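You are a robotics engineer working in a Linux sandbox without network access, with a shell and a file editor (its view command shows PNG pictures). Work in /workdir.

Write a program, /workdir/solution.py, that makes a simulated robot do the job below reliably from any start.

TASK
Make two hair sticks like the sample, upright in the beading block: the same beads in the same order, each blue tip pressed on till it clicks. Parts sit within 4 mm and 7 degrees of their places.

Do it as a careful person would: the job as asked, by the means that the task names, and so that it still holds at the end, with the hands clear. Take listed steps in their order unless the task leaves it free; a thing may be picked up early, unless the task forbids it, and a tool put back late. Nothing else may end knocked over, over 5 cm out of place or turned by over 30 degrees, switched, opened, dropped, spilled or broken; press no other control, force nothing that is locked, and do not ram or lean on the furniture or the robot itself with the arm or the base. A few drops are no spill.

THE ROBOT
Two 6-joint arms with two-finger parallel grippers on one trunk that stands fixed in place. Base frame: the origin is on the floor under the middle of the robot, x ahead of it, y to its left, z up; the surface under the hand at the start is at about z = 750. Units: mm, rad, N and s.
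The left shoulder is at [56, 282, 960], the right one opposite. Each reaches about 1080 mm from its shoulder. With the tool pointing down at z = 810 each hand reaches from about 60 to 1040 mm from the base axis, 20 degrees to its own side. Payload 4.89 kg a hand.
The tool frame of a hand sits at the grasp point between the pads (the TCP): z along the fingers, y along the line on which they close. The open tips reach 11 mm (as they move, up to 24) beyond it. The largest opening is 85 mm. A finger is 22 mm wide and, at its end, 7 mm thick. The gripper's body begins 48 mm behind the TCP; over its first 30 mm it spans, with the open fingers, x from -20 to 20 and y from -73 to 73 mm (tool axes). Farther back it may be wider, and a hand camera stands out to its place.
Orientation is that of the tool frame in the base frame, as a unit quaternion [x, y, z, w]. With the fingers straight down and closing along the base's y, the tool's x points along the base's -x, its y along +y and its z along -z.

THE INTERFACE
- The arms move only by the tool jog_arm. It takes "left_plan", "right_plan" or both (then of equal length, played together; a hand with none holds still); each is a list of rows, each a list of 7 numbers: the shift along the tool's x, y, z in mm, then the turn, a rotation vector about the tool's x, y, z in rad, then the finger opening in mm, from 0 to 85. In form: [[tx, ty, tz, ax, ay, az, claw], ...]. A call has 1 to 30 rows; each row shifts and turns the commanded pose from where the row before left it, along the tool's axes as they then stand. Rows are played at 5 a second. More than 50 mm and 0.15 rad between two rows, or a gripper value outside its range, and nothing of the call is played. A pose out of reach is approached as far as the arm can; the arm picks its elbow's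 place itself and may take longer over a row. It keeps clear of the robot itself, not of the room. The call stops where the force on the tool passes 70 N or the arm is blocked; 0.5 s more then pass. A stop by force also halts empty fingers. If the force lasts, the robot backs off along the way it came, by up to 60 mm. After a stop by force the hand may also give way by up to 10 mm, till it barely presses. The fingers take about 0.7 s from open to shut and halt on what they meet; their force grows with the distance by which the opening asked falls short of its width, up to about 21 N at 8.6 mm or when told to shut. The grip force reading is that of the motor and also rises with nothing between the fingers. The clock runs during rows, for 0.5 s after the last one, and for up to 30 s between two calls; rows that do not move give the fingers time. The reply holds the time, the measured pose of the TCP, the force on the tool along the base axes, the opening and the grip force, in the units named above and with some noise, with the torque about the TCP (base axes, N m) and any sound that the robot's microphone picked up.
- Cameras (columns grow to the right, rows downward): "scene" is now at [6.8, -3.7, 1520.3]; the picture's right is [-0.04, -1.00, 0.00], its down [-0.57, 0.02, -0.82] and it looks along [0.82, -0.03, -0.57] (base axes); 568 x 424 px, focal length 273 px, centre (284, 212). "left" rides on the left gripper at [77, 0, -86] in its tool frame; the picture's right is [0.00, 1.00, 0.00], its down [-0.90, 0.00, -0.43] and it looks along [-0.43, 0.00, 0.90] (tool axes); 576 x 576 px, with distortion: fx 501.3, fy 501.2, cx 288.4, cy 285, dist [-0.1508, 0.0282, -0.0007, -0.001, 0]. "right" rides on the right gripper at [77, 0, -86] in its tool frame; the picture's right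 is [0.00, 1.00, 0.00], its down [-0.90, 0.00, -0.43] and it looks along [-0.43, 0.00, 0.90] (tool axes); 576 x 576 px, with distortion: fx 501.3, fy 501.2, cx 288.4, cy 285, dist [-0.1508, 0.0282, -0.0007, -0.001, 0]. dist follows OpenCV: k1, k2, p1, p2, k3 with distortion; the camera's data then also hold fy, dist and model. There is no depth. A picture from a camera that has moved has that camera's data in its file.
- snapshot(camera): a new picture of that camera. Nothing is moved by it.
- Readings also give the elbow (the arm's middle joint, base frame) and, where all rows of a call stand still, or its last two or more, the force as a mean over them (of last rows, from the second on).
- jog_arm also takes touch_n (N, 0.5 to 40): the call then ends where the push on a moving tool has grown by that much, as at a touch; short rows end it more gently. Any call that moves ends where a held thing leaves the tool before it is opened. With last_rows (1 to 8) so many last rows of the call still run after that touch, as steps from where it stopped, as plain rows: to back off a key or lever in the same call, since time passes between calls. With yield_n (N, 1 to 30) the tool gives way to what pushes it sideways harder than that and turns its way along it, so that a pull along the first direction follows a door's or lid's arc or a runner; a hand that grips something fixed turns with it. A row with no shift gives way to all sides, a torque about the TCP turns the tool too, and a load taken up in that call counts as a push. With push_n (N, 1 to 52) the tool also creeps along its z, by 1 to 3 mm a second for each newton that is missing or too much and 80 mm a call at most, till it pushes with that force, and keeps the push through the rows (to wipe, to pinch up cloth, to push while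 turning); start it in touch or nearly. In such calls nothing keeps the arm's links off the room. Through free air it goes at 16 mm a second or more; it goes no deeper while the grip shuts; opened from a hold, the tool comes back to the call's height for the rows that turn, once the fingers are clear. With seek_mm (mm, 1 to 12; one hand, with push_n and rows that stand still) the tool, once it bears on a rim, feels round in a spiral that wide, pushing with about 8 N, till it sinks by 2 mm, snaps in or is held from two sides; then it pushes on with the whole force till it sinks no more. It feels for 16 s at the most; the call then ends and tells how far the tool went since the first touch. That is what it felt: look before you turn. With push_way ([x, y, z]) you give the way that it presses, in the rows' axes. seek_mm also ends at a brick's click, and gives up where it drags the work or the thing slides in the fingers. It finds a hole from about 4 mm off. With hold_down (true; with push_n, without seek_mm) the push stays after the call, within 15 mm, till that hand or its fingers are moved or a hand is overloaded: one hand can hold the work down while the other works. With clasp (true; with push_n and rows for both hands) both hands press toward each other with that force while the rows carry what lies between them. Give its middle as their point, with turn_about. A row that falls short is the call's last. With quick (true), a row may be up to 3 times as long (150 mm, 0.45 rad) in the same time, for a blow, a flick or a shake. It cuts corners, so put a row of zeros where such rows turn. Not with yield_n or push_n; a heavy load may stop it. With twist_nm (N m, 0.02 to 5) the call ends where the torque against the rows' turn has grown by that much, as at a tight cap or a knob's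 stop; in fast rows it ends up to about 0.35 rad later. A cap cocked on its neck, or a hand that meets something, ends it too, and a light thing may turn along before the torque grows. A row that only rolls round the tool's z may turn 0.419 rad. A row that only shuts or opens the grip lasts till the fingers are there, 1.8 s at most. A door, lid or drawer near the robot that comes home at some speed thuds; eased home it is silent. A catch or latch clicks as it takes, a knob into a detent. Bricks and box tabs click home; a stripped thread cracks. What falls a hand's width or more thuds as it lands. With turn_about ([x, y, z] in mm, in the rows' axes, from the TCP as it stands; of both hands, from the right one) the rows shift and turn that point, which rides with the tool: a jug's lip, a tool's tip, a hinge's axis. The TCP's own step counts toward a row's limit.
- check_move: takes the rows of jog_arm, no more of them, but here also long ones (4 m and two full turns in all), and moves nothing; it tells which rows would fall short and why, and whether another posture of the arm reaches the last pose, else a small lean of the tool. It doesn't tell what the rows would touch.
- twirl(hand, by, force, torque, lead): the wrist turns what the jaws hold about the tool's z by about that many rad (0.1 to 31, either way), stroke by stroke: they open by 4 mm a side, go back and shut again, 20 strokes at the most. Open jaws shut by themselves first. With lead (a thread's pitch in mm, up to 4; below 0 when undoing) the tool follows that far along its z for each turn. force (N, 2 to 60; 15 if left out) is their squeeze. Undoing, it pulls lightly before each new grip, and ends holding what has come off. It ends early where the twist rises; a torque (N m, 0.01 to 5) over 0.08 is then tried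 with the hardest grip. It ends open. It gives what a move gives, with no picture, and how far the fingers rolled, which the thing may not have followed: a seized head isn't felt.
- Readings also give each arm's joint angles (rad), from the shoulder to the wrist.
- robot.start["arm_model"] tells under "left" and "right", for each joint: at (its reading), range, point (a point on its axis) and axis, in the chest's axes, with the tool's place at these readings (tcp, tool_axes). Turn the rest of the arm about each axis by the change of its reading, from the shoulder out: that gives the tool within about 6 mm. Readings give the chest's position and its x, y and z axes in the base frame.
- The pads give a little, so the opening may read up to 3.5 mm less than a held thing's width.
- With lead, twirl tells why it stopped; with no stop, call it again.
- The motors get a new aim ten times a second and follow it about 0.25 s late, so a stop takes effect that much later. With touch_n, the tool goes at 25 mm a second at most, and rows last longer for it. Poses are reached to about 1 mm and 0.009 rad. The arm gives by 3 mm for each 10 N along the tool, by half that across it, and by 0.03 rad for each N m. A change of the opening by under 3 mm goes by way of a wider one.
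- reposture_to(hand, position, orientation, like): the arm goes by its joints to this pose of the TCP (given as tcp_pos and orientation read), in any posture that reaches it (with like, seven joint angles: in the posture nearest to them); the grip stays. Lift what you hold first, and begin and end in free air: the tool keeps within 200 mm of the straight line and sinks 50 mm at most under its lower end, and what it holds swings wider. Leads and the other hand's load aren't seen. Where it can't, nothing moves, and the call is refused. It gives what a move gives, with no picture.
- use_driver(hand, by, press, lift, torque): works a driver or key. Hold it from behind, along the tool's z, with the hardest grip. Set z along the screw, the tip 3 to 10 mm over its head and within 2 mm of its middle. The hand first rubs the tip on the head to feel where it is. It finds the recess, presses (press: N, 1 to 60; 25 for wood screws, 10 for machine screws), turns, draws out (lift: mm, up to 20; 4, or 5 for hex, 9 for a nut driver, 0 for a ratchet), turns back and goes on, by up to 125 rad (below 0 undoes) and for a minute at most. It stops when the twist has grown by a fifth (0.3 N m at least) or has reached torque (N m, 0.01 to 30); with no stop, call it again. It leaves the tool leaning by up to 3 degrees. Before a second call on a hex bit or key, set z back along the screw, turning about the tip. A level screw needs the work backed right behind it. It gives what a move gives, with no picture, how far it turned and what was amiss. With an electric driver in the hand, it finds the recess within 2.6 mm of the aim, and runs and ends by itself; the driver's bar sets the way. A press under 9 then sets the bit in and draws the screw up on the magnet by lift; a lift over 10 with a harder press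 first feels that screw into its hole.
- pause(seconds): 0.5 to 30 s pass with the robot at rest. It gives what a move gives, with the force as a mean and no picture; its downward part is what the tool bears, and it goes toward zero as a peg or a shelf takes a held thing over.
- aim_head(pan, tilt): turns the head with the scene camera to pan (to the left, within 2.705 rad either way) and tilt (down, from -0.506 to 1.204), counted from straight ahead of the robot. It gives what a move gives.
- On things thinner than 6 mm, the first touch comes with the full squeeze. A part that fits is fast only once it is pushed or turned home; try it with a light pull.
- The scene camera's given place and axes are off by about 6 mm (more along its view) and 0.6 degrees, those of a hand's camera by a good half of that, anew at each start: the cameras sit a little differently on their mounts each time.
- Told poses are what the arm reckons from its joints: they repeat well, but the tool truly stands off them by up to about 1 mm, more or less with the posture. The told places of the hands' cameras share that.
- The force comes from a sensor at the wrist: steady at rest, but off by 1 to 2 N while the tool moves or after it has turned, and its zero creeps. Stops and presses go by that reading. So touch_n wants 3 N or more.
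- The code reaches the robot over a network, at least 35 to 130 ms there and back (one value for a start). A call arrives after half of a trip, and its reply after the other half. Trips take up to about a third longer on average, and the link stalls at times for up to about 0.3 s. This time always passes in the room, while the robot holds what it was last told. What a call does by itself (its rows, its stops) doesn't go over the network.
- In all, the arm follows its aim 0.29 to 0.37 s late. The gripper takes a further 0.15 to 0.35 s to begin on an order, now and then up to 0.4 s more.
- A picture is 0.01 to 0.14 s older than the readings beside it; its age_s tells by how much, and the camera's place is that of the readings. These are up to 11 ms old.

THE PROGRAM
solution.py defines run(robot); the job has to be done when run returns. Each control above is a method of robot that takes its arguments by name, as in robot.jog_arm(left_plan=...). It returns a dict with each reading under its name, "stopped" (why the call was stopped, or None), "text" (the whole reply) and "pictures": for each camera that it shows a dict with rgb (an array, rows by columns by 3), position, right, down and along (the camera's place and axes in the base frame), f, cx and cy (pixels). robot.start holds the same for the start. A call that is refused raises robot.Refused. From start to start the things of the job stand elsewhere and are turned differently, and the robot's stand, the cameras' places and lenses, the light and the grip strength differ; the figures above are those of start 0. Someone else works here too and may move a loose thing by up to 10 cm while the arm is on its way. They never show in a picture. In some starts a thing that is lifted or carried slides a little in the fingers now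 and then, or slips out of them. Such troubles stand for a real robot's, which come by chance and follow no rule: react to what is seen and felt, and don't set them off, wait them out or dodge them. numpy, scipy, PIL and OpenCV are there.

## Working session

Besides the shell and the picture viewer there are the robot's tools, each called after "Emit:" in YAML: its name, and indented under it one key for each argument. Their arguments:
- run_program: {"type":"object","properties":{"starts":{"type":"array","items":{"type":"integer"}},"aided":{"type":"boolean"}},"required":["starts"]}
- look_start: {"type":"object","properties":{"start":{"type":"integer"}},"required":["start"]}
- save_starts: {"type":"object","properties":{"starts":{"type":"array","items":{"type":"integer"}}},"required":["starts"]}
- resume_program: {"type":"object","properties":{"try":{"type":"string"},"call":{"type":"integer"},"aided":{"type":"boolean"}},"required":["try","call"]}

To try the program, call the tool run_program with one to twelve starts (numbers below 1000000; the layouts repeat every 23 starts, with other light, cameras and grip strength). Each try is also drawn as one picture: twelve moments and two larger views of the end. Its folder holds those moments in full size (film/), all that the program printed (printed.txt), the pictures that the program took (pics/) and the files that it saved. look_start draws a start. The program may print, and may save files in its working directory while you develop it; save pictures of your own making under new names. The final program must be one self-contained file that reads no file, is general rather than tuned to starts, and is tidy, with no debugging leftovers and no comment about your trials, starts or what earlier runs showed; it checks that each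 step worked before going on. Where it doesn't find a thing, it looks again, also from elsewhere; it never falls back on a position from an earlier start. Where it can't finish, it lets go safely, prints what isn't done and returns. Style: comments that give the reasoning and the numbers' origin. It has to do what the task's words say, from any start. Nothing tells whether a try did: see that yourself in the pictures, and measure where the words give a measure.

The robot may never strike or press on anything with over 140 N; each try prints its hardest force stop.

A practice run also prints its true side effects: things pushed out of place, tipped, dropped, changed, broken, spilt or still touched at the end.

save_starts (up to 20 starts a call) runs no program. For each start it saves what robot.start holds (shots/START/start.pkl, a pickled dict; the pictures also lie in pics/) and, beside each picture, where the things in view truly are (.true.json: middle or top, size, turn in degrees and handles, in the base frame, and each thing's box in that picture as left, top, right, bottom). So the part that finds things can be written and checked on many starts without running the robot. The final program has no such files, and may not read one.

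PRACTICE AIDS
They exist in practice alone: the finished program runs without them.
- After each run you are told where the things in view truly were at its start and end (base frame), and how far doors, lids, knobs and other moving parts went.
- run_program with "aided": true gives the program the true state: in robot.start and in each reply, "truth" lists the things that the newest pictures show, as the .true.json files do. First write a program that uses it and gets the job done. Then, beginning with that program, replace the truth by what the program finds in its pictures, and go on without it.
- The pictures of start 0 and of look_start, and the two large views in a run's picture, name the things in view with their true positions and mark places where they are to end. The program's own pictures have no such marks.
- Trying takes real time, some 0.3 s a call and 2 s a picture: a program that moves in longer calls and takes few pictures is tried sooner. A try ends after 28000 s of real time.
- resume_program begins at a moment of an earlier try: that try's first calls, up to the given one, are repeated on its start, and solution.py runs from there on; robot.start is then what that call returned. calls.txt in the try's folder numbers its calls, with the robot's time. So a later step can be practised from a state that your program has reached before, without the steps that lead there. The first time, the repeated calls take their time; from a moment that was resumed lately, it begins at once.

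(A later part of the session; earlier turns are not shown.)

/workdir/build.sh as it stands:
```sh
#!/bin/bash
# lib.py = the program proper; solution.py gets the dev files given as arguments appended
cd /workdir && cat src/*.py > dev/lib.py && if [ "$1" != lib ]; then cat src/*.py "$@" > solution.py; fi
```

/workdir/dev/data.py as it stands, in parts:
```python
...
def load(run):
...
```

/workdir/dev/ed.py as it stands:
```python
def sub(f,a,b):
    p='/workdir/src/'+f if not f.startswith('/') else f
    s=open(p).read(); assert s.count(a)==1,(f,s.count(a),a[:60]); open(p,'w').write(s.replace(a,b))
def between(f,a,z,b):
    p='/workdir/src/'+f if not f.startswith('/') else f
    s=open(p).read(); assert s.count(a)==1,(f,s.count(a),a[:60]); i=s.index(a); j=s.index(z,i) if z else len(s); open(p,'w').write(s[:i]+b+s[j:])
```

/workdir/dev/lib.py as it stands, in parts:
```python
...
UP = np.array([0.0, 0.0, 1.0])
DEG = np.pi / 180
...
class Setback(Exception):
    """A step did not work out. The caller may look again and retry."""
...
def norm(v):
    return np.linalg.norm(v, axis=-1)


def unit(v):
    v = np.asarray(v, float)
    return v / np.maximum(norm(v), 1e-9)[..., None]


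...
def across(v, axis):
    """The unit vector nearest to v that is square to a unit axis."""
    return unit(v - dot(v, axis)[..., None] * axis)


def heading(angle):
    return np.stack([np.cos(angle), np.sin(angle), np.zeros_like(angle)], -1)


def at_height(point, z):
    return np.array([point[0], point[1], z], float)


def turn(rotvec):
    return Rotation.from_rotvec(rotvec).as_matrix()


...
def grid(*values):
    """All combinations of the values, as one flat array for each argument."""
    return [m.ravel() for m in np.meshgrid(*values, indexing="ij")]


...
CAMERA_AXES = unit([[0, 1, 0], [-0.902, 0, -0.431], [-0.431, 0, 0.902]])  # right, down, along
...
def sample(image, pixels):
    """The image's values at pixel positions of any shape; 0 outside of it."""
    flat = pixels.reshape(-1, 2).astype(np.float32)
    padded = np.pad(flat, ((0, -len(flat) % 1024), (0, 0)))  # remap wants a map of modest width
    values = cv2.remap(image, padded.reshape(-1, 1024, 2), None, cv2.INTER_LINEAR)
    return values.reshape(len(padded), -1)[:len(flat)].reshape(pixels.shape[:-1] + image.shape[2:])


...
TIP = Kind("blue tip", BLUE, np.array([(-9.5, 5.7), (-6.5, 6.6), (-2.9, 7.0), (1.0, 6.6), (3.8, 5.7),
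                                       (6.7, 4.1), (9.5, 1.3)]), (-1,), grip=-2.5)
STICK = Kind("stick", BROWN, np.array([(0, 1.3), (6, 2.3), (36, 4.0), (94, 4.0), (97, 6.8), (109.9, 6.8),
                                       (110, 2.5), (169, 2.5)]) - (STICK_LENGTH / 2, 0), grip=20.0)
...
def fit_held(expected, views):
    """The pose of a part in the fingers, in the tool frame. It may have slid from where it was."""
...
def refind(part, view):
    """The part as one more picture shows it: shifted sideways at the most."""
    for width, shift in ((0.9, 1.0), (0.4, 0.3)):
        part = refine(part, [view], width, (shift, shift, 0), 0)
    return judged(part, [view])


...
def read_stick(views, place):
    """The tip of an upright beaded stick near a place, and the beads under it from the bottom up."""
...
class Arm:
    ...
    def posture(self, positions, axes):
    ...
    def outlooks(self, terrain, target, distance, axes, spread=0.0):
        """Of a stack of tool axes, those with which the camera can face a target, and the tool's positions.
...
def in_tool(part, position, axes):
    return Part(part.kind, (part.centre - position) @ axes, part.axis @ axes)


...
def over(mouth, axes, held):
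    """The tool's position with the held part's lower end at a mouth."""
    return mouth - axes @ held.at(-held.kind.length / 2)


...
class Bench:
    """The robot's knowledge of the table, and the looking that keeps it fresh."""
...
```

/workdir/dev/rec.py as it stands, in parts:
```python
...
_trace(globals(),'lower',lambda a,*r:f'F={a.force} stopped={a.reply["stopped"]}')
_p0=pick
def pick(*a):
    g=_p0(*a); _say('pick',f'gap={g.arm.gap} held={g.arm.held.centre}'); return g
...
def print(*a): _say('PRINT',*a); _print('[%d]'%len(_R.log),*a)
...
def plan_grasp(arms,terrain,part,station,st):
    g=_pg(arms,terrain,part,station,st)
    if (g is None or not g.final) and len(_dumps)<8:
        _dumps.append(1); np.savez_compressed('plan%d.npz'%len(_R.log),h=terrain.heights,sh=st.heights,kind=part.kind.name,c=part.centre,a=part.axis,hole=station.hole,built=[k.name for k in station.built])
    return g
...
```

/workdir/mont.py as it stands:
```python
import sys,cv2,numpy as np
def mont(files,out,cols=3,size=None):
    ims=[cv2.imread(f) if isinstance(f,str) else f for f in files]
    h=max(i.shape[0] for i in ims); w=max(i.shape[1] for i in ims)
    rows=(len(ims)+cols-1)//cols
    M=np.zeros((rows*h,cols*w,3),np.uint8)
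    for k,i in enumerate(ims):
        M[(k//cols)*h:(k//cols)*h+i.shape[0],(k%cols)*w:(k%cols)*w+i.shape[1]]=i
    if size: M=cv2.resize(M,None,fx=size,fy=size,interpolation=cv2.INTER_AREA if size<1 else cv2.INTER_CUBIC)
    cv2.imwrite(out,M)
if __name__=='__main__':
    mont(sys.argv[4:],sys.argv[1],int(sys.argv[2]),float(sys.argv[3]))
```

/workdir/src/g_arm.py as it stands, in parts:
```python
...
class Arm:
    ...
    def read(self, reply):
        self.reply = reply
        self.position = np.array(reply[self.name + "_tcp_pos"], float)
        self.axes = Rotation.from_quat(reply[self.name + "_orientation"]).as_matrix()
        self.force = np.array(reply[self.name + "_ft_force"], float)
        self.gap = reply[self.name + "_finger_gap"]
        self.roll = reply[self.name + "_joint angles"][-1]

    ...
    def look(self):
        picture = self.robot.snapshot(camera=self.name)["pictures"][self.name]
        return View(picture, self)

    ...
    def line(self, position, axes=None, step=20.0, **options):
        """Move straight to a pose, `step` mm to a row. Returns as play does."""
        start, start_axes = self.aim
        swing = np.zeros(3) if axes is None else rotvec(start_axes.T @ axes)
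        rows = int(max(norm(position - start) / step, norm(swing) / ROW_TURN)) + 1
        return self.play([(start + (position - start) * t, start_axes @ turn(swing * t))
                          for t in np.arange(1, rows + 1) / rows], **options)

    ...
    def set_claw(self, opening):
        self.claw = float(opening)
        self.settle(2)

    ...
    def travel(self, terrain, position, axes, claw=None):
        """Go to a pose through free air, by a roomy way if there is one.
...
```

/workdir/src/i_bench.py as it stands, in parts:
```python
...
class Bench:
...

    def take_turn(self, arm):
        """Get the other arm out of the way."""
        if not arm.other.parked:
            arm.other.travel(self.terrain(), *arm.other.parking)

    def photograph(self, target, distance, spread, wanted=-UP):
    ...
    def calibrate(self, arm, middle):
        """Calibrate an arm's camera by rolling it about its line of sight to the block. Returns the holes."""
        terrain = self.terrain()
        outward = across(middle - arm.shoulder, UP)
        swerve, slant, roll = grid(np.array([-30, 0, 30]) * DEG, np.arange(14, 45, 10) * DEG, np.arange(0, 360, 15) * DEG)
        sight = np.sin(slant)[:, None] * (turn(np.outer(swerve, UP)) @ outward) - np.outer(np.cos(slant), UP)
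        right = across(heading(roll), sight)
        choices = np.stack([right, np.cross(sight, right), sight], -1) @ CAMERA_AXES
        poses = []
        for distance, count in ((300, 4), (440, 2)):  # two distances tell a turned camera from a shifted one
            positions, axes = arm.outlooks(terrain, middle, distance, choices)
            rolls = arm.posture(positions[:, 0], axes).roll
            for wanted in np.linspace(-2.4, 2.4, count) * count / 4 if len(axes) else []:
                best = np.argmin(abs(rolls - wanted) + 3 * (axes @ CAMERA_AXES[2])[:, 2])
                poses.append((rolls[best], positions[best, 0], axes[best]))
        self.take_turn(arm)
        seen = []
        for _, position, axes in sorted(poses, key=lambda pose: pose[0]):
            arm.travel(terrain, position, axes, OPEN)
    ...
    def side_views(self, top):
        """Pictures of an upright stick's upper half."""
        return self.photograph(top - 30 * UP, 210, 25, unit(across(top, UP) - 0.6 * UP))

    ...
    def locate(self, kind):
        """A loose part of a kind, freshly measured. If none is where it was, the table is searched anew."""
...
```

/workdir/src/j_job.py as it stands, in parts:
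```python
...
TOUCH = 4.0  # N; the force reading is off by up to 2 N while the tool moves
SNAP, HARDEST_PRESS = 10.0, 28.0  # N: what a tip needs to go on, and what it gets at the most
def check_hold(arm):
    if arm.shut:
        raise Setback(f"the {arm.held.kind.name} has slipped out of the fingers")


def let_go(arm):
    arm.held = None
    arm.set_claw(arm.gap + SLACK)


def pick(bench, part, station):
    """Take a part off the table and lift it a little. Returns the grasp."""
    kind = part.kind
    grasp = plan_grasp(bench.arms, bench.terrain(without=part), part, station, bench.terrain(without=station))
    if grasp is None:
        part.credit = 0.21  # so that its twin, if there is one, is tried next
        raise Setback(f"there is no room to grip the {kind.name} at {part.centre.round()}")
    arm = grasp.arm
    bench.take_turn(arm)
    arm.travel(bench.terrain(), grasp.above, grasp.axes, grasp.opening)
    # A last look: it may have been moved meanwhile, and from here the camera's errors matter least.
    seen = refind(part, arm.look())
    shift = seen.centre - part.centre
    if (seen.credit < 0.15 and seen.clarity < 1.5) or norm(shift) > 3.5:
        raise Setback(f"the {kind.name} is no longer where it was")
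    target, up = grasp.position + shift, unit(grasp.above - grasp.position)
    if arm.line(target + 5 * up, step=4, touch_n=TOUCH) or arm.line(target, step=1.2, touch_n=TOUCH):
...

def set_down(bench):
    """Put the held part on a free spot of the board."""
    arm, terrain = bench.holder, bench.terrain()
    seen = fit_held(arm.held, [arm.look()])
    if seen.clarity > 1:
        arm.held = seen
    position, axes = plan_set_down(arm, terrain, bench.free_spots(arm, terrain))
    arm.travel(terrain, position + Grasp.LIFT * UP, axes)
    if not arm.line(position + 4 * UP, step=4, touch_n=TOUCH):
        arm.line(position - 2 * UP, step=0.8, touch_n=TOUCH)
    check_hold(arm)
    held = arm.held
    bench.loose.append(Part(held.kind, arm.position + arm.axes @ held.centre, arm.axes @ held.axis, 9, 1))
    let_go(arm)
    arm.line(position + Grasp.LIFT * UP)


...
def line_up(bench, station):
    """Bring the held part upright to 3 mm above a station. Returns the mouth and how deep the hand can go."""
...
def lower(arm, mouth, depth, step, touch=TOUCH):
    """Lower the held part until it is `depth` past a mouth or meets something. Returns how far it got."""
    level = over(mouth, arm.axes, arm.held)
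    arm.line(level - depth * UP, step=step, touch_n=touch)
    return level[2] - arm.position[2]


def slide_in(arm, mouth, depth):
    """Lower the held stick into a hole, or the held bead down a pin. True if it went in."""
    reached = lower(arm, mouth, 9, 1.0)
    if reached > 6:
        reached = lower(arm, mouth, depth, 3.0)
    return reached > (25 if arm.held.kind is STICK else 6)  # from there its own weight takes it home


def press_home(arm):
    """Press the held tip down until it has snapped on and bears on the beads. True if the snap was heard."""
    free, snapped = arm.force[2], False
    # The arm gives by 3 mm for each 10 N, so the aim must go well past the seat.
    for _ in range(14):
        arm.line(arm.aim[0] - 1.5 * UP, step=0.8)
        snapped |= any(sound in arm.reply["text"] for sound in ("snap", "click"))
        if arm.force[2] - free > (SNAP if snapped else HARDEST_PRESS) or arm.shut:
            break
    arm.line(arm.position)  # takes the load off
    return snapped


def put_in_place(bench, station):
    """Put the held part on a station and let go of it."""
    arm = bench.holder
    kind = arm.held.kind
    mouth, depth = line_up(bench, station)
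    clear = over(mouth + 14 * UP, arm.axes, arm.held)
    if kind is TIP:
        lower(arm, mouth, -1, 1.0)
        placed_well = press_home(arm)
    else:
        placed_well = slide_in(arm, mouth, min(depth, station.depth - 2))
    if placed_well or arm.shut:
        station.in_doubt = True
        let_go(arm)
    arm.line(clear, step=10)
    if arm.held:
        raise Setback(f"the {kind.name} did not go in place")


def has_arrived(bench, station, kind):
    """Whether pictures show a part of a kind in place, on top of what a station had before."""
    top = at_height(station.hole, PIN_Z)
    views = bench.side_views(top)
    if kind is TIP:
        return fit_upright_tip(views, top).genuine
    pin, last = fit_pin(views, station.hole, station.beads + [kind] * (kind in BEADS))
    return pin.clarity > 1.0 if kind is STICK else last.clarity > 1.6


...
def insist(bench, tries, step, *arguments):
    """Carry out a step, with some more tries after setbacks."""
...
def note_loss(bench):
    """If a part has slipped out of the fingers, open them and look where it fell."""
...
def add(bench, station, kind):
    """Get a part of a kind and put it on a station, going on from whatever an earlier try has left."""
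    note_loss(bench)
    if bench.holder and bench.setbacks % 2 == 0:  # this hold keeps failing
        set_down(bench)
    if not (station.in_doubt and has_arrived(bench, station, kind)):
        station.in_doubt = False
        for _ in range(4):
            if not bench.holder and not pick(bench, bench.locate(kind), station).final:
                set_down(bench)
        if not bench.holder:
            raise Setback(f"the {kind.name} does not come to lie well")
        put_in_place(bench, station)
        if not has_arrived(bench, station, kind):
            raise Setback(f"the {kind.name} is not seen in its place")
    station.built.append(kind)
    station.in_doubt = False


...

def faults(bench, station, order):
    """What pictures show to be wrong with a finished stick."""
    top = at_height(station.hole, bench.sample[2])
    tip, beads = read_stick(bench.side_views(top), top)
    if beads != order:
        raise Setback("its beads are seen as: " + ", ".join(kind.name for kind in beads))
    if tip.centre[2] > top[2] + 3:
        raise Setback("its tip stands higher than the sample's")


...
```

```bash
cd /workdir && ./build.sh lib && cat dev/fake.py | head -80 && cat > dev/t_outl.py <<'E'
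import pickle, lib as S, numpy as np, itertools
from lib import *
class R: pass
r=R(); r.start=pickle.load(open('/workdir/shots/0/start.pkl','rb'))
b=Bench(r)
for x,y in itertools.product((825,875,925),(-50,50,150)):
    middle=np.array([x,y,810.]); out=[]
    for arm in b.arms:
        terrain=b.terrain()
        outward = across(middle - arm.shoulder, UP)
        swerve, slant, roll = grid(np.array([-30, 0, 30]) * DEG, np.arange(14, 45, 10) * DEG, np.arange(0, 360, 15) * DEG)
        sight = np.sin(slant)[:, None] * (turn(np.outer(swerve, UP)) @ outward) - np.outer(np.cos(slant), UP)
        right = across(heading(roll), sight)
        choices = np.stack([right, np.cross(sight, right), sight], -1) @ CAMERA_AXES
        for d in (300,320,340,360,440,470):
            p,a=arm.outlooks(terrain,middle,d,choices)
            rolls=arm.posture(p[:,0],a).roll if len(a) else np.zeros(1)
            out.append(f'{d}:{len(a)}[{rolls.min():.1f},{rolls.max():.1f}]')
        out.append('|')
    print(x,y,*out)
E
cd dev && python3 t_outl.py
```

```text
# kinematic stand-in to catch coding errors before a real try
import pickle,json,sys,numpy as np,time
sys.path.insert(0,'/workdir'); import solution as S
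from scipy.spatial.transform import Rotation as Rot
class Fake:
    class Refused(Exception): pass
    def __init__(s,n):
        s.start=pickle.load(open(f'/workdir/shots/{n}/start.pkl','rb')); s.start['truth']=json.load(open(f'/workdir/shots/{n}/pics/000_scene.true.json'))['things']; s.d=dict(s.start); s.rows=0; s.pics=0
        s.k={h:S.Arm(s,h) for h in('left','right')}
    def jog_arm(s,**k):
        for h in('left','right'):
            p=np.array(s.d[h+'_tcp_pos']); R=Rot.from_quat(s.d[h+'_orientation']).as_matrix()
            for r in k.get(h+'_plan',[]):
                assert np.linalg.norm(r[:3])<50 and np.linalg.norm(r[3:6])<0.15,r
                p=p+R@r[:3]; R=R@S.turn(r[3:6]); s.rows+=1; s.d[h+'_finger_gap']=r[6]
            s.d[h+'_tcp_pos']=p; s.d[h+'_orientation']=Rot.from_matrix(R).as_quat(); s.d[h+'_joint angles']=[float(s.k[h].posture(p,R).roll)]
        return dict(s.d)
    def snapshot(s,camera): s.pics+=1; return dict(s.d)
for n in map(int,sys.argv[1:]):
    t=time.time(); f=Fake(n); S.run(f); print(n,'rows',f.rows,'pics',f.pics,time.time()-t)
825 -50 300:0[0.0,0.0] 320:72[-3.0,3.0] 340:128[-3.0,3.0] 360:163[-3.0,3.0] 440:213[-3.0,3.0] 470:217[-3.0,3.0] | 300:2[-0.9,0.7] 320:91[-2.8,2.9] 340:148[-2.9,2.9] 360:185[-2.9,2.9] 440:236[-2.9,3.0] 470:241[-3.0,3.0] |
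825 50 300:2[-0.9,0.7] 320:91[-2.8,2.9] 340:148[-2.9,2.9] 360:185[-2.9,2.9] 440:236[-2.9,3.0] 470:241[-3.0,3.0] | 300:0[0.0,0.0] 320:72[-3.0,3.0] 340:128[-3.0,3.0] 360:163[-3.0,3.0] 440:213[-3.0,3.0] 470:217[-3.0,3.0] |
825 150 300:12[-1.0,0.6] 320:103[-3.0,2.8] 340:160[-3.0,3.0] 360:197[-3.0,3.0] 440:244[-3.0,3.0] 470:248[-3.0,3.0] | 300:0[0.0,0.0] 320:53[-2.9,2.8] 340:104[-2.9,2.9] 360:138[-2.9,2.9] 440:196[-3.0,2.9] 470:199[-3.0,2.9] |
875 -50 300:0[0.0,0.0] 320:59[-2.8,3.0] 340:110[-2.8,3.0] 360:145[-2.8,3.0] 440:196[-3.0,3.0] 470:202[-3.0,3.0] | 300:0[0.0,0.0] 320:75[-2.9,2.9] 340:131[-2.9,2.9] 360:165[-2.9,2.9] 440:219[-2.9,2.9] 470:224[-3.0,3.0] |
875 50 300:0[0.0,0.0] 320:75[-2.9,2.9] 340:131[-2.9,2.9] 360:165[-2.9,2.9] 440:219[-2.9,2.9] 470:224[-3.0,3.0] | 300:0[0.0,0.0] 320:59[-2.8,3.0] 340:110[-2.8,3.0] 360:145[-2.8,3.0] 440:196[-3.0,3.0] 470:202[-3.0,3.0] |
875 150 300:2[-1.0,0.6] 320:89[-3.0,2.8] 340:145[-3.0,3.0] 360:184[-3.0,3.0] 440:235[-3.0,3.0] 470:236[-3.0,3.0] | 300:0[0.0,0.0] 320:37[-2.9,2.8] 340:84[-2.9,2.8] 360:120[-2.9,2.8] 440:172[-3.0,2.9] 470:178[-3.0,2.9] |
925 -50 300:0[0.0,0.0] 320:41[-2.8,3.0] 340:86[-2.8,3.0] 360:120[-2.8,3.0] 440:173[-2.8,3.0] 470:178[-2.8,3.0] | 300:0[0.0,0.0] 320:55[-2.9,2.9] 340:110[-2.9,2.9] 360:143[-2.9,2.9] 440:200[-2.9,2.9] 470:204[-3.0,2.9] |
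925 50 300:0[0.0,0.0] 320:55[-2.9,2.9] 340:110[-2.9,2.9] 360:143[-2.9,2.9] 440:200[-2.9,2.9] 470:204[-3.0,2.9] | 300:0[0.0,0.0] 320:41[-2.8,3.0] 340:86[-2.8,3.0] 360:120[-2.8,3.0] 440:173[-2.8,3.0] 470:178[-2.8,3.0] |
925 150 300:0[0.0,0.0] 320:72[-3.0,2.8] 340:127[-3.0,2.8] 360:161[-3.0,3.0] 440:212[-3.0,3.0] 470:215[-3.0,3.0] | 300:0[0.0,0.0] 320:23[-2.9,2.8] 340:61[-3.0,2.8] 360:92[-3.0,2.8] 440:149[-3.0,2.9] 470:156[-3.0,2.9] |
```

```bash
cd /workdir && ls runs | tail -20; cat dev/show.py; grep -n "press_home\|HEARD" runs/*/trace.txt | cut -c1-250 | tail
```

```text
008_start7
009_start11
009_start12
009_start13
009_start14
009_start18
009_start19
009_start21
009_start9
010_start9
011_start0
011_start9
012_start0
012_start9
013_start0
013_start1
013_start10
013_start20
013_start7
013_start9
# show.py RUN from to : calls with pose, force ; pics: show.py RUN pics n1 n2 ... (call numbers of snapshots)
import sys; sys.path.insert(0,'/workdir/dev'); sys.path.insert(0,'/workdir')
from replay import *
from mont import mont
run=glob.glob(f'/workdir/runs/{sys.argv[1]}')[0]; log=pickle.load(open(run+'/log.pkl','rb'))[0]
snaps={n+1:f for n,f in zip([n for n,e in enumerate(log) if e[0]=='snapshot'],pictures(run))}
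if sys.argv[2]=='pics':
    z=float(sys.argv[3]); ims=[]
    for n in map(int,sys.argv[4:]):
        n=max(k for k in snaps if k<=n); im=cv2.resize(cv2.imread(snaps[n]),None,fx=z,fy=z,interpolation=cv2.INTER_AREA); cv2.putText(im,str(n),(3,14),0,.5,(0,255,255)); ims.append(im)
    mont(ims,'/tmp/m.png',min(len(ims),int(2.7/z)))
else:
    for n in range(int(sys.argv[2]),min(int(sys.argv[3]),len(log))+1):
        name,tag,k,d=log[n-1]
        if name=='snapshot': print(n,'snap',k['camera']); continue
        h='left' if 'left_plan' in k else 'right'
        print(n,'%.0f'%d['time'],'/'.join(tag.split('/')[-3:-1]),h[0],len(k.get(h+'_plan',[])),d[h+'_tcp_pos'],'F',d[h+'_ft_force'],'gap',d[h+'_finger_gap'],d['stopped'] or '',[l for l in d['text'].splitlines() if not re.match(r'(left|right|time|chest|head)',l)] or '')
runs/012_start9/trace.txt:170:[435] HEARD insist/add/put_in_place/press_home/line/play ['heard: snap']
runs/012_start9/trace.txt:171:[439] press_home True  0.1s
```

```bash
cd /workdir && python3 dev/show.py 012_start9 405 447 | cut -c1-200
```

```text
405 916 photograph/travel l 3 [735.5, 44.2, 943.7] F [0.9, 0.6, -3.8] gap 85.1  
406 snap left
407 923 take_turn/travel l 18 [459.8, 419.9, 1089.9] F [1.3, 0.6, -1.9] gap 85.1  
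408 927 photograph/travel r 16 [718.3, -152.5, 840.8] F [0.0, 0.0, 0.0] gap 84.8  
409 snap right
410 929 photograph/travel r 4 [649.4, -127.5, 841.7] F [0.0, 0.3, 0.0] gap 84.8  
411 snap right
412 931 photograph/travel r 4 [705.1, -80.4, 841.9] F [-0.1, -0.3, 0.3] gap 84.8  
413 snap right
414 939 pick/travel r 3 [699.3, -92.4, 821.3] F [-0.5, 0.2, 0.3] gap 26.4  
415 snap right
416 942 pick/line r 8 [699.5, -92.4, 790.0] F [0.1, -0.4, 0.1] gap 26.4  
417 943 pick/line r 5 [699.6, -92.4, 785.3] F [0.3, 0.1, 0.2] gap 26.4  
418 945 set_claw/settle r 2 [699.7, -92.3, 784.3] F [0.0, 0.1, 0.2] gap 13.1  
419 946 pick/line r 4 [699.6, -92.4, 821.2] F [-0.1, 0.0, -0.8] gap 13.1  
420 950 line_up/travel r 9 [783.5, 36.5, 976.2] F [-0.1, 0.1, -0.6] gap 13.1  
421 snap right
422 951 line_up/travel r 3 [837.4, 12.5, 975.5] F [0.1, -0.1, -0.4] gap 13.1  
423 snap right
424 954 line_up/line r 4 [825.6, 57.7, 971.6] F [-0.1, -0.4, -0.6] gap 13.1  
425 956 line_up/line r 3 [825.3, 58.0, 964.0] F [0.2, 0.0, 0.7] gap 13.1  
426 snap right
427 957 lower/line r 2 [825.4, 57.9, 961.9] F [-0.2, 0.2, -0.4] gap 13.1  
428 958 press_home/line r 2 [825.3, 57.7, 961.1] F [-0.3, -0.1, -0.2] gap 13.1  
429 959 press_home/line r 2 [825.2, 57.6, 959.3] F [-0.2, 0.2, 2.2] gap 13.1  
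430 960 press_home/line r 2 [825.9, 57.7, 958.7] F [-0.6, 0.0, 3.4] gap 13.1  
431 962 press_home/line r 2 [825.7, 58.2, 958.2] F [-0.5, 0.0, 4.9] gap 13.1  
432 963 press_home/line r 2 [826.0, 58.1, 957.5] F [-0.5, 0.1, 5.4] gap 13.1  
433 964 press_home/line r 2 [826.3, 58.0, 957.0] F [-0.9, -0.3, 7.1] gap 13.1  
434 965 press_home/line r 2 [826.5, 57.9, 956.8] F [-0.5, 0.0, 7.9] gap 13.1  
435 966 press_home/line r 2 [826.2, 58.5, 954.4] F [-0.9, -0.4, 6.4] gap 13.1  ['heard: snap']
436 967 press_home/line r 2 [826.4, 58.5, 953.0] F [-0.6, -0.2, 7.9] gap 13.1  
437 968 press_home/line r 2 [826.7, 58.3, 952.8] F [0.0, -0.3, 8.9] gap 13.1  
438 969 press_home/line r 2 [826.4, 58.9, 952.6] F [-0.4, 0.1, 10.8] gap 13.1  
439 970 press_home/line r 1 [827.1, 59.6, 952.8] F [-0.6, -0.5, 1.7] gap 13.1  
440 972 set_claw/settle r 2 [826.9, 59.4, 952.0] F [-0.2, -0.2, -0.8] gap 25.3  
441 973 put_in_place/line r 3 [825.9, 59.3, 974.9] F [-0.2, 0.0, -1.3] gap 25.3  
442 980 take_turn/travel r 24 [460.6, -418.9, 1091.3] F [-0.4, -1.0, -0.7] gap 25.3  
443 984 photograph/travel l 17 [743.8, 68.1, 978.5] F [0.5, 1.6, -4.4] gap 85.1  
444 snap left
445 986 photograph/travel l 3 [750.8, 24.4, 978.7] F [0.6, 1.7, -4.2] gap 85.1  
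446 snap left
447 987 photograph/travel l 3 [735.3, 43.7, 943.3] F [0.9, 1.3, -4.3] gap 85.1  
```

```bash
cd /workdir/dev && cat > /tmp/e.py <<'E'
from ed import *
import re
sub('i_bench.py',"((300, 4), (440, 2)):  # two distances tell a turned camera from a shifted one\n            positions, axes = arm.outlooks(terrain, middle, distance, choices)",
 "((330, 4), (460, 2)):  # two distances tell a turned camera from a shifted one\n            positions, axes = arm.outlooks(terrain, middle, distance + 15 * self.setbacks, choices)")
sub('i_bench.py','''    def take_turn(self, arm):
        """Get the other arm out of the way."""
        if not arm.other.parked:
            arm.other.travel(self.terrain(), *arm.other.parking)
''','''    def park(self, arm):
        if not arm.parked:
            arm.travel(self.terrain(), *arm.parking)
''')
for f in ('i_bench.py','j_job.py'):
    p='/workdir/src/'+f; s=open(p).read(); open(p,'w').write(s.replace('take_turn(arm)','park(arm.other)'))
between('j_job.py','def pick(bench, part, station):','def set_down(bench):','''def take_hold(bench, part, station, terrain):
    """Close the fingers on a part that is meant for a station. Returns the grasp."""
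    kind = part.kind
    grasp = plan_grasp(bench.arms, terrain, part, station, bench.terrain(without=station))
    if grasp is None:
        part.credit = 0.21  # so that its twin, if there is one, is tried next
        raise Setback(f"there is no room to grip the {kind.name} at {part.centre.round()}")
    arm = grasp.arm
    bench.park(arm.other)
    arm.travel(bench.terrain(), grasp.above, grasp.axes, grasp.opening)
    # A last look: it may have been moved meanwhile, and from here the camera's errors matter least.
    seen = refind(part, arm.look())
    shift = seen.centre - part.centre
    if (seen.credit < 0.15 and seen.clarity < 1.5) or norm(shift) > 3.5:
        raise Setback(f"the {kind.name} is no longer where it was")
    grasp.position = target = grasp.position + shift
    up = unit(grasp.above - target)
    if arm.line(target + 5 * up, step=4, touch_n=TOUCH) or arm.line(target, step=1.2, touch_n=TOUCH):
        if (arm.position - target) @ up > 2:
            arm.line(grasp.above)
            raise Setback(f"the fingers met something above the {kind.name}")
        arm.line(arm.position + up)  # they grazed the ground, and need room to close
    centre = in_tool(seen, arm.position, arm.axes).centre * (1, 0, 1)  # the fingers will centre it
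    arm.set_claw(0)
    gap = arm.gap
    if not -3.5 < gap - grasp.width < 2:  # the pads give by up to 3.5 mm
        arm.set_claw(grasp.opening)
        arm.line(grasp.above)
        raise Setback(f"the fingers closed to {gap:.1f} mm, which is not the {kind.name}")
    arm.held = replace(grasp.held, centre=centre)
    return grasp


def pick(bench, part, station):
    """Take a part off the table and lift it a little. True if it can go in place as it is held."""
    grasp = take_hold(bench, part, station, bench.terrain(without=part))
    bench.loose.remove(part)
    grasp.arm.line(grasp.above, step=10)
    check_hold(grasp.arm)
    return grasp.final


''')
between('j_job.py','def press_home(arm):','def has_arrived(','''def press_home(arm):
    """Press the held tip down until it has snapped on and bears on the beads. True if the snap was heard."""
    free, snapped = arm.force[2], False
    # The arm and the wrist give by some 6 mm for each 10 N, so the aim must go well past the seat.
    for _ in range(16):
        arm.line(arm.aim[0] - 1.5 * UP, step=0.8)
        snapped |= any(sound in arm.reply["text"] for sound in ("snap", "click"))
        if arm.force[2] - free > (SNAP if snapped else HARDEST_PRESS) or arm.shut:
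            break
    arm.line(arm.position)  # takes the load off
    return snapped


def press_on(arm, mouth):
    """Press the held tip onto a pin. True if it went on, if only partly: lifting it would then lift the stick."""
    lower(arm, mouth, -1, 1.0)
    if press_home(arm):
        return True
    arm.held = fit_held(arm.held, [arm.look()])
    return over(mouth, arm.axes, arm.held)[2] - arm.position[2] > 3


def press_again(bench, station, tip):
    """Take hold of a tip that sits on its pin without having snapped on, and press it home."""
    terrain = bench.terrain(without=station)
    terrain.add(station.hole, tip.bottom, 13)
    grasp = take_hold(bench, tip, station, terrain)
    press_home(grasp.arm)
    let_go(grasp.arm)
    grasp.arm.line(grasp.above, step=10)


def put_in_place(bench, station):
    """Put the held part on a station and let go of it."""
    arm = bench.holder
    kind = arm.held.kind
    mouth, depth = line_up(bench, station)
    clear = over(mouth + 14 * UP, arm.axes, arm.held)
    went_well = press_on(arm, mouth) if kind is TIP else slide_in(arm, mouth, min(depth, station.depth - 2))
    if went_well or arm.shut:
        station.in_doubt = True
        let_go(arm)
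    arm.line(clear, step=10)
    if arm.held:
        raise Setback(f"the {kind.name} did not go in place")


''')
sub('j_job.py',"not pick(bench, bench.locate(kind), station).final:","not pick(bench, bench.locate(kind), station):")
between('j_job.py','def faults(bench, station, order):',None,'''def inspect(bench, station, order):
    """Compare a finished stick with the sample. A tip that is not home is pressed again."""
    top = at_height(station.hole, bench.sample[2])
    tip, beads = read_stick(bench.side_views(top), top)
    if tip.centre[2] > top[2] + 2.5:  # it snaps 3 mm above its seat
        press_again(bench, station, tip)
        raise Setback("its tip stood higher than the sample's")
    if beads != order:
        raise Setback("its beads are seen as: " + ", ".join(kind.name for kind in beads))


def empty_hands(bench):
    note_loss(bench)
    if bench.holder:
        set_down(bench)


def make_sticks(bench):
    """Do the job as far as it can be done. Returns what is not done, and why."""
    insist(bench, 3, bench.set_up)
    insist(bench, 3, bench.survey)
    order = insist(bench, 4, bench.read_sample)
    print("The sample, from the collar up:", ", ".join(kind.name for kind in order))
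    try:
        insist(bench, 6, bring_forward, bench)
    except Setback as setback:
        print(f"Going on: {setback}.")
    steps = [(station, STICK) for station in bench.stations]
    steps += itertools.product(bench.stations, order + [TIP])
    undone = {}
    for station, kind in steps:
        if station.name not in undone:  # one stick's trouble does not hold up the other
            try:
                insist(bench, 3, empty_hands, bench)
                insist(bench, 10, add, bench, station, kind)
                if kind is TIP:
                    insist(bench, 4, inspect, bench, station, order)
            except Setback as setback:
                undone[station.name] = setback
    return undone


def run(robot):
    bench = Bench(robot)
    try:
        undone = make_sticks(bench)
    except Setback as setback:
        undone = {"both hair sticks": setback}
    endings = {"emptying the hands": (empty_hands, bench)}
    endings.update({f"parking the {arm.name} arm": (bench.park, arm) for arm in bench.arms})
    for what, ending in endings.items():
        try:
            insist(bench, 3, *ending)
        except Setback as setback:
            undone[what] = setback
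    for what, why in undone.items():
        print(f"Not done: {what}: {why}.")
    if not undone:
        print("Both hair sticks stand finished in the block.")
''')
sub('/workdir/dev/rec.py','''_p0=pick
def pick(*a):''','''_p0=take_hold
def take_hold(*a):''')
E
python3 /tmp/e.py 2>&1 | tail -5; PYTHONPATH=. python3 /tmp/e.py; cd .. && ./build.sh dev/rec.py && python3 -c "import solution"
```

```text
Traceback (most recent call last):
  File "/tmp/e.py", line 1, in <module>
    from ed import *
ModuleNotFoundError: No module named 'ed'
```

```bash
cd /workdir && grep -c "take_turn" solution.py; grep -n "def take_hold\|def press_again\|def make_sticks\|330, 4" solution.py
```

```text
0
1348:OVERVIEW = [(-330, 400, 600), (-40, 300, 450), (-350, 0, 600), (-110, 0, 420), (50, 30, 370),
1447:        for distance, count in ((330, 4), (460, 2)):  # two distances tell a turned camera from a shifted one
1632:def take_hold(bench, part, station, terrain):
1776:def press_again(bench, station, tip):
1894:def make_sticks(bench):
1974:def take_hold(*a):
```

Emit:
run_program:
  starts: [9,0,1,7,10,20]
  aided: true

```text
start 9: the program ran to its end; ended at 1666 s after 724 calls; force stops 0; side effects: none; picture: runs/014_start9/film.png
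truly, at the start (base frame, mm): hair stick middle [695.0, 100.0, 774.0], turned 0.0 degrees; barrel bead middle [753.0, 382.0, 757.0], turned 19.0 degrees; disc bead middle [706.0, 284.0, 763.0], turned -31.0 degrees; round bead middle [716.0, 341.0, 758.0], turned -100.0 degrees; small bead middle [860.0, -4.0, 764.0], turned -139.0 degrees; hair stick middle [742.0, 100.0, 774.0], turned 0.0 degrees; barrel bead middle [887.0, 161.0, 765.0], turned 142.0 degrees; disc bead middle [903.0, -45.0, 763.0], turned -17.0 degrees; round bead middle [755.0, -163.0, 757.0], turned -12.0 degrees; small bead middle [872.0, -139.0, 756.0], turned -125.0 degrees; pointed tip middle [654.0, 261.0, 757.0], turned 91.0 degrees; pointed tip middle [700.0, -89.0, 767.0], turned 176.0 degrees; wooden liner brush middle [715.0, -245.0, 753.0], turned 103.0 degrees; blue paint jar lid middle [825.0, -175.0, 785.0], turned -80.0 degrees; cotton bud middle [785.0, -260.0, 752.0], turned 70.0 degrees; blue paint jar middle [825.0, -175.0, 768.0], turned -80.0 degrees
truly, at the end (base frame, mm): hair stick middle [826.0, 140.0, 850.0], turned -45.0 degrees; barrel bead middle [827.0, 59.0, 883.0], turned 96.0 degrees; disc bead middle [827.0, 59.0, 895.0], turned -7.0 degrees; round bead middle [827.0, 139.0, 907.0], turned -155.0 degrees; small bead middle [828.0, 59.0, 921.0], turned -133.0 degrees; hair stick middle [827.0, 59.0, 850.0], turned 8.0 degrees; barrel bead middle [826.0, 139.0, 883.0], turned 117.0 degrees; disc bead middle [826.0, 140.0, 895.0], turned -4.0 degrees; round bead middle [827.0, 59.0, 907.0], turned -4.0 degrees; small bead middle [826.0, 139.0, 921.0], turned -26.0 degrees; pointed tip middle [826.0, 139.0, 936.0], turned -169.0 degrees; polishing cloth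 middle [571.0, -555.0, 768.0], its own corners [[503.0, -480.0, 755.0], [485.0, -563.0, 756.0], [652.0, -577.0, 751.0], [612.0, -457.0, 751.0]], 24% lying open; painted t-shirt middle [553.0, 639.0, 782.0], its own corners (two of the hem, then the upper outer ends) [[474.0, 635.0, 751.0], [546.0, 643.0, 751.0], [602.0, 541.0, 751.0], [498.0, 716.0, 751.0]], the middle of its top edge [637.0, 617.0, 755.0], 20% lying open; flat paint brush middle [706.0, 435.0, 754.0], turned -100.0 degrees; resin brush middle [738.0, 435.0, 753.0], turned -94.0 degrees
truly, parts that move: banding wheel turns from 0 (shut) to 360 (open) degrees: -0 at the start, -0 to -0 on the way, -0 at the end; curing lamp button slides from 0 (shut) to 2 (open) mm: -0 at the start, -0 to -0 on the way, -0 at the end
[73] Trying again: the sample is not to be seen.
[124] The sample, from the collar up: red bead, white bead, green bead, yellow bead
[162] Trying again: the hole is not to be seen.
[166] Trying again: the hole is not to be seen.
[187] Trying again: the stick has slipped out of the fingers.
[212] Trying again: the hole is not to be seen.
[295] Trying again: the red bead is no longer where it was.
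[433] Trying again: there is no room to grip the blue tip at [700. -89. 768.].
[637] Trying again: there is no room to grip the blue tip at [700. -90. 768.].
[643] Trying again: there is no room to grip the blue tip at [700. -89. 768.].
[649] Trying again: there is no room to grip the blue tip at [700. -89. 768.].
[655] Trying again: there is no room to grip the blue tip at [700. -90. 768.].
[724] Both hair sticks stand finished in the block.
[724] calls 724 cpu 733 04:26 05:20

start 0: the program ran to its end; ended at 1326 s after 621 calls; force stops 0; side effects: none; picture: runs/014_start0/film.png
truly, at the start (base frame, mm): hair stick middle [695.0, 50.0, 774.0], turned 0.0 degrees; barrel bead middle [769.0, 182.0, 765.0], turned 97.0 degrees; disc bead middle [659.0, 196.0, 759.0], turned 74.0 degrees; round bead middle [718.0, 241.0, 765.0], turned -4.0 degrees; hair stick middle [742.0, 50.0, 774.0], turned 0.0 degrees; barrel bead middle [853.0, 265.0, 765.0], turned -75.0 degrees; disc bead middle [905.0, 64.0, 763.0], turned -78.0 degrees; round bead middle [851.0, -165.0, 765.0], turned -13.0 degrees; small bead middle [899.0, -86.0, 764.0], turned -134.0 degrees; pointed tip middle [790.0, 146.0, 767.0], turned 167.0 degrees; pointed tip middle [718.0, -58.0, 767.0], turned -176.0 degrees; flat paint brush middle [705.0, 385.0, 754.0], turned -98.0 degrees; resin brush middle [738.0, 385.0, 753.0], turned -94.0 degrees; mixing dish middle [840.0, 350.0, 763.0], turned -60.0 degrees; painted t-shirt middle [553.0, 589.0, 782.0], its own corners (two of the hem, then the upper outer ends) [[474.0, 585.0, 751.0], [546.0, 593.0, 751.0], [602.0, 491.0, 751.0], [498.0, 666.0, 751.0]], the middle of its top edge [637.0, 567.0, 755.0], 20% lying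 open; sample middle [882.0, 200.0, 852.0], turned -90.0 degrees
truly, at the end (base frame, mm): hair stick middle [825.0, 89.0, 850.0], turned -45.0 degrees; barrel bead middle [825.0, 12.0, 883.0], turned 111.0 degrees; disc bead middle [825.0, 89.0, 895.0], turned 141.0 degrees; round bead middle [825.0, 89.0, 907.0], turned 29.0 degrees; small bead middle [825.0, 12.0, 921.0], turned -63.0 degrees; hair stick middle [825.0, 11.0, 850.0], turned -77.0 degrees; barrel bead middle [825.0, 89.0, 883.0], turned -95.0 degrees; disc bead middle [825.0, 12.0, 895.0], turned -24.0 degrees; round bead middle [824.0, 12.0, 907.0], turned 14.0 degrees; small bead middle [825.0, 89.0, 921.0], turned -125.0 degrees; pointed tip middle [825.0, 89.0, 936.0], turned 161.0 degrees; painted t-shirt middle [553.0, 589.0, 782.0], its own corners (two of the hem, then the upper outer ends) [[474.0, 585.0, 751.0], [546.0, 593.0, 751.0], [602.0, 491.0, 751.0], [498.0, 666.0, 751.0]], the middle of its top edge [637.0, 567.0, 755.0], 20% lying open; polishing cloth middle [571.0, -605.0, 768.0], its own corners [[503.0, -530.0, 755.0], [485.0, -613.0, 756.0], [652.0, -627.0, 751.0], [612.0, -507.0, 751.0]], 24% lying open; flat paint brush middle [705.0, 385.0, 754.0], turned -98.0 degrees; resin brush middle [738.0, 385.0, 753.0], turned -94.0 degrees; wooden liner brush middle [715.0, -295.0, 753.0], turned 103.0 degrees
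[78] Trying again: the sample is not to be seen.
[129] The sample, from the collar up: red bead, white bead, green bead, yellow bead
[187] Trying again: the hole is not to be seen.
[191] Trying again: the hole is not to be seen.
[621] Both hair sticks stand finished in the block.
[621] calls 621 cpu 397 04:26 05:06

start 1: the program ran to its end; ended at 1276 s after 609 calls; force stops 0; side effects: none; picture: runs/014_start1/film.png
truly, at the start (base frame, mm): hair stick middle [695.0, 100.0, 774.0], turned 0.0 degrees; barrel bead middle [745.0, 396.0, 759.0], turned 22.0 degrees; disc bead middle [827.0, 311.0, 763.0], turned 168.0 degrees; round bead middle [703.0, 296.0, 765.0], turned 29.0 degrees; hair stick middle [742.0, 100.0, 774.0], turned 0.0 degrees; barrel bead middle [652.0, -37.0, 759.0], turned -39.0 degrees; disc bead middle [895.0, 60.0, 763.0], turned 174.0 degrees; round bead middle [852.0, -106.0, 765.0], turned -32.0 degrees; pointed tip middle [629.0, 91.0, 757.0], turned -48.0 degrees; pointed tip middle [773.0, -175.0, 760.0], turned 134.0 degrees; painted t-shirt middle [553.0, 639.0, 782.0], its own corners (two of the hem, then the upper outer ends) [[474.0, 635.0, 751.0], [546.0, 643.0, 751.0], [602.0, 541.0, 751.0], [498.0, 716.0, 751.0]], the middle of its top edge [637.0, 617.0, 755.0], 20% lying open; flat paint brush middle [705.0, 435.0, 754.0], turned -98.0 degrees; resin brush middle [748.0, 476.0, 753.0], turned -98.0 degrees; wooden liner brush middle [715.0, -245.0, 753.0], turned 103.0 degrees; blue paint jar lid middle [825.0, -175.0, 785.0], turned -80.0 degrees; mixing dish middle [840.0, 400.0, 763.0], turned -60.0 degrees
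truly, at the end (base frame, mm): hair stick middle [826.0, 140.0, 850.0], turned -48.0 degrees; barrel bead middle [826.0, 59.0, 883.0], turned -25.0 degrees; disc bead middle [828.0, 139.0, 895.0], turned 171.0 degrees; round bead middle [828.0, 140.0, 907.0], turned 86.0 degrees; small bead middle [826.0, 59.0, 921.0], turned -167.0 degrees; hair stick middle [825.0, 60.0, 850.0], turned -69.0 degrees; barrel bead middle [827.0, 140.0, 883.0], turned 67.0 degrees; disc bead middle [825.0, 59.0, 895.0], turned -170.0 degrees; round bead middle [825.0, 59.0, 907.0], turned -24.0 degrees; small bead middle [828.0, 139.0, 921.0], turned 79.0 degrees; pointed tip middle [828.0, 140.0, 936.0], turned 165.0 degrees; polishing cloth middle [571.0, -555.0, 768.0], its own corners [[503.0, -480.0, 755.0], [485.0, -563.0, 756.0], [652.0, -577.0, 751.0], [612.0, -457.0, 751.0]], 24% lying open; painted t-shirt middle [553.0, 639.0, 782.0], its own corners (two of the hem, then the upper outer ends) [[474.0, 635.0, 751.0], [546.0, 643.0, 751.0], [602.0, 541.0, 751.0], [498.0, 716.0, 751.0]], the middle of its top edge [637.0, 617.0, 755.0], 20% lying open; flat paint brush middle [705.0, 435.0, 754.0], turned -98.0 degrees; resin brush middle [748.0, 476.0, 753.0], turned -98.0 degrees
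truly, parts that move: banding wheel turns from 0 (shut) to 360 (open) degrees: -0 at the start, -0 to -0 on the way, -0 at the end; curing lamp button slides from 0 (shut) to 2 (open) mm: -0 at the start, -0 to -0 on the way, -0 at the end
[73] Trying again: the sample is not to be seen.
[126] The sample, from the collar up: red bead, white bead, green bead, yellow bead
[280] Trying again: the left arm did not arrive: stopped in row 1 (left hand): the held thing left the tool; the commanded pose is now the measured one.
[609] Both hair sticks stand finished in the block.
[609] calls 609 cpu 367 04:27 05:05

start 7: the program ran to its end; ended at 375 s after 163 calls; force stops 0; side effects: none; picture: runs/014_start7/film.png
truly, at the start (base frame, mm): hair stick middle [795.0, 150.0, 774.0], turned 0.0 degrees; barrel bead middle [932.0, 365.0, 765.0], turned 25.0 degrees; disc bead middle [759.0, 81.0, 760.0], turned -17.0 degrees; round bead middle [860.0, 14.0, 765.0], turned -170.0 degrees; small bead middle [767.0, 430.0, 756.0], turned -147.0 degrees; hair stick middle [842.0, 150.0, 774.0], turned 0.0 degrees; disc bead middle [865.0, -28.0, 763.0], turned 84.0 degrees; small bead middle [870.0, -147.0, 756.0], turned -50.0 degrees; pointed tip middle [744.0, 33.0, 757.0], turned -58.0 degrees; pointed tip middle [833.0, -102.0, 757.0], turned 155.0 degrees; polishing cloth middle [671.0, -505.0, 768.0], its own corners [[603.0, -430.0, 755.0], [585.0, -513.0, 756.0], [752.0, -527.0, 751.0], [712.0, -407.0, 751.0]], 24% lying open; wooden liner brush middle [815.0, -195.0, 753.0], turned 103.0 degrees
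truly, at the end (base frame, mm): hair stick middle [795.0, 150.0, 774.0], turned 0.0 degrees; barrel bead middle [932.0, 365.0, 765.0], turned 25.0 degrees; disc bead middle [759.0, 81.0, 760.0], turned -17.0 degrees; small bead middle [767.0, 430.0, 756.0], turned -147.0 degrees; hair stick middle [842.0, 150.0, 774.0], turned 0.0 degrees; pointed tip middle [744.0, 33.0, 757.0], turned -58.0 degrees; polishing cloth middle [671.0, -505.0, 768.0], its own corners [[603.0, -430.0, 755.0], [585.0, -513.0, 756.0], [752.0, -527.0, 751.0], [712.0, -407.0, 751.0]], 24% lying open
truly, parts that move: banding wheel turns from 0 (shut) to 360 (open) degrees: -0 at the start, -0 to -0 on the way, -0 at the end
[74] Trying again: the sample is not to be seen.
[118] Trying again: the sample is not to be seen.
[163] Not done: both hair sticks: the sample is not to be seen.
[163] calls 163 cpu 146 04:26 04:37

start 10: the program ran to its end; ended at 1248 s after 604 calls; force stops 0; side effects: none; picture: runs/014_start10/film.png
truly, at the start (base frame, mm): hair stick middle [745.0, 50.0, 774.0], turned 0.0 degrees; barrel bead middle [725.0, 312.0, 757.0], turned 154.0 degrees; disc bead middle [722.0, 237.0, 763.0], turned 165.0 degrees; round bead middle [868.0, 231.0, 765.0], turned 141.0 degrees; small bead middle [792.0, 271.0, 764.0], turned -42.0 degrees; hair stick middle [792.0, 50.0, 774.0], turned 0.0 degrees; barrel bead middle [900.0, -200.0, 759.0], turned 146.0 degrees; disc bead middle [915.0, -74.0, 763.0], turned -9.0 degrees; round bead middle [793.0, -61.0, 765.0], turned 76.0 degrees; small bead middle [950.0, -105.0, 764.0], turned -6.0 degrees; pointed tip middle [935.0, 114.0, 767.0], turned 180.0 degrees; pointed tip middle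 [786.0, 161.0, 767.0], turned -147.0 degrees; wooden liner brush middle [765.0, -295.0, 753.0], turned 103.0 degrees; blue paint jar lid middle [875.0, -225.0, 785.0], turned -80.0 degrees; cotton bud middle [835.0, -310.0, 752.0], turned 70.0 degrees; blue paint jar middle [875.0, -225.0, 768.0], turned -80.0 degrees
truly, at the end (base frame, mm): hair stick middle [875.0, 89.0, 850.0], turned 14.0 degrees; barrel bead middle [877.0, 8.0, 883.0], turned 123.0 degrees; disc bead middle [877.0, 8.0, 895.0], turned 0.0 degrees; round bead middle [876.0, 89.0, 907.0], turned 126.0 degrees; small bead middle [875.0, 89.0, 921.0], turned 3.0 degrees; hair stick middle [876.0, 9.0, 850.0], turned -8.0 degrees; barrel bead middle [876.0, 89.0, 883.0], turned 98.0 degrees; disc bead middle [876.0, 89.0, 895.0], turned -2.0 degrees; round bead middle [878.0, 7.0, 907.0], turned 50.0 degrees; small bead middle [878.0, 7.0, 921.0], turned -5.0 degrees; pointed tip middle [876.0, 89.0, 936.0], turned -129.0 degrees; painted t-shirt middle [603.0, 589.0, 782.0], its own corners (two of the hem, then the upper outer ends) [[524.0, 585.0, 751.0], [596.0, 593.0, 751.0], [652.0, 491.0, 751.0], [548.0, 666.0, 751.0]], the middle of its top edge [687.0, 567.0, 755.0], 20% lying open; polishing cloth middle [621.0, -605.0, 768.0], its own corners [[553.0, -530.0, 755.0], [535.0, -613.0, 756.0], [702.0, -627.0, 751.0], [662.0, -507.0, 751.0]], 24% lying open; flat paint brush middle [756.0, 387.0, 754.0], turned -99.0 degrees
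[87] The sample, from the collar up: red bead, white bead, green bead, yellow bead
[123] Trying again: the stick is no longer where it was.
[141] Trying again: the hole is not to be seen.
[178] Trying again: the stick keeps sliding in the fingers.
[289] Trying again: the white bead has turned too far in the fingers.
[604] Both hair sticks stand finished in the block.
[604] calls 604 cpu 317 04:27 05:03

start 20: the program ran to its end; ended at 1842 s after 732 calls; force stops 0; side effects: none; picture: runs/014_start20/film.png
truly, at the start (base frame, mm): hair stick middle [745.0, 0.0, 774.0], turned 0.0 degrees; barrel bead middle [794.0, 194.0, 765.0], turned 5.0 degrees; disc bead middle [749.0, 129.0, 763.0], turned -82.0 degrees; round bead middle [818.0, 139.0, 765.0], turned 1.0 degrees; small bead middle [722.0, 246.0, 756.0], turned -174.0 degrees; hair stick middle [792.0, 0.0, 774.0], turned 0.0 degrees; barrel bead middle [763.0, -280.0, 757.0], turned 112.0 degrees; disc bead middle [875.0, 112.0, 763.0], turned 137.0 degrees; round bead middle [680.0, -176.0, 757.0], turned 69.0 degrees; small bead middle [863.0, -126.0, 764.0], turned 158.0 degrees; pointed tip middle [958.0, -49.0, 767.0], turned 20.0 degrees; pointed tip middle [959.0, 78.0, 767.0], turned -104.0 degrees; flat paint brush middle [755.0, 335.0, 754.0], turned -98.0 degrees; resin brush middle [788.0, 335.0, 753.0], turned -94.0 degrees; wooden liner brush middle [765.0, -345.0, 753.0], turned 103.0 degrees; mixing dish middle [890.0, 300.0, 763.0], turned -60.0 degrees
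truly, at the end (base frame, mm): hair stick middle [876.0, -40.0, 850.0], turned -22.0 degrees; barrel bead middle [877.0, -39.0, 883.0], turned 48.0 degrees; disc bead middle [876.0, 42.0, 895.0], turned -77.0 degrees; round bead middle [878.0, -39.0, 907.0], turned -22.0 degrees; small bead middle [876.0, 42.0, 921.0], turned 131.0 degrees; hair stick middle [876.0, 41.0, 850.0], turned 25.0 degrees; barrel bead middle [876.0, 42.0, 883.0], turned -37.0 degrees; disc bead middle [877.0, -39.0, 895.0], turned 128.0 degrees; round bead middle [877.0, 42.0, 907.0], turned -36.0 degrees; small bead middle [878.0, -39.0, 921.0], turned 144.0 degrees; painted t-shirt middle [603.0, 539.0, 782.0], its own corners (two of the hem, then the upper outer ends) [[524.0, 535.0, 751.0], [596.0, 543.0, 751.0], [652.0, 441.0, 751.0], [548.0, 616.0, 751.0]], the middle of its top edge [687.0, 517.0, 755.0], 20% lying open; polishing cloth middle [621.0, -655.0, 768.0], its own corners [[553.0, -580.0, 755.0], [534.0, -663.0, 756.0], [702.0, -677.0, 751.0], [662.0, -557.0, 751.0]], 24% lying open
truly, parts that move: banding wheel turns from 0 (shut) to 360 (open) degrees: -0 at the start, -0 to -0 on the way, -0 at the end; curing lamp button slides from 0 (shut) to 2 (open) mm: -0 at the start, -0 to -0 on the way, -0 at the end; hair dryer switch slides from 0 (shut) to 24 (open) mm: -0 at the start, -0 to -0 on the way, -0 at the end
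[80] Trying again: the sample is not to be seen.
[130] The sample, from the collar up: red bead, white bead, green bead, yellow bead
[190] Trying again: the hole is not to be seen.
[194] Trying again: the hole is not to be seen.
[230] Trying again: the hole is not to be seen.
[234] Trying again: the hole is not to be seen.
[356] Trying again: the white bead is no longer where it was.
[458] Trying again: there is no room to grip the blue tip at [ 739. -144.  768.].
[526] Trying again: the red bead has turned too far in the fingers.
[671] Trying again: there is no room to grip the blue tip at [ 739. -144.  768.].
[683] Trying again: there is no room to grip the blue tip at [ 739. -144.  768.].
[689] Trying again: there is no room to grip the blue tip at [ 739. -144.  768.].
[695] Trying again: there is no room to grip the blue tip at [ 738. -144.  768.].
[701] Trying again: there is no room to grip the blue tip at [ 738. -144.  768.].
[707] Trying again: there is no room to grip the blue tip at [ 739. -144.  768.].
[713] Trying again: there is no room to grip the blue tip at [ 739. -144.  768.].
[719] Trying again: there is no room to grip the blue tip at [ 738. -144.  768.].
[725] Trying again: there is no room to grip the blue tip at [ 738. -144.  768.].
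[732] Not done: the left hair stick: there is no room to grip the blue tip at [ 738. -144.  768.].
[732] calls 732 cpu 1149 04:26 05:27
```

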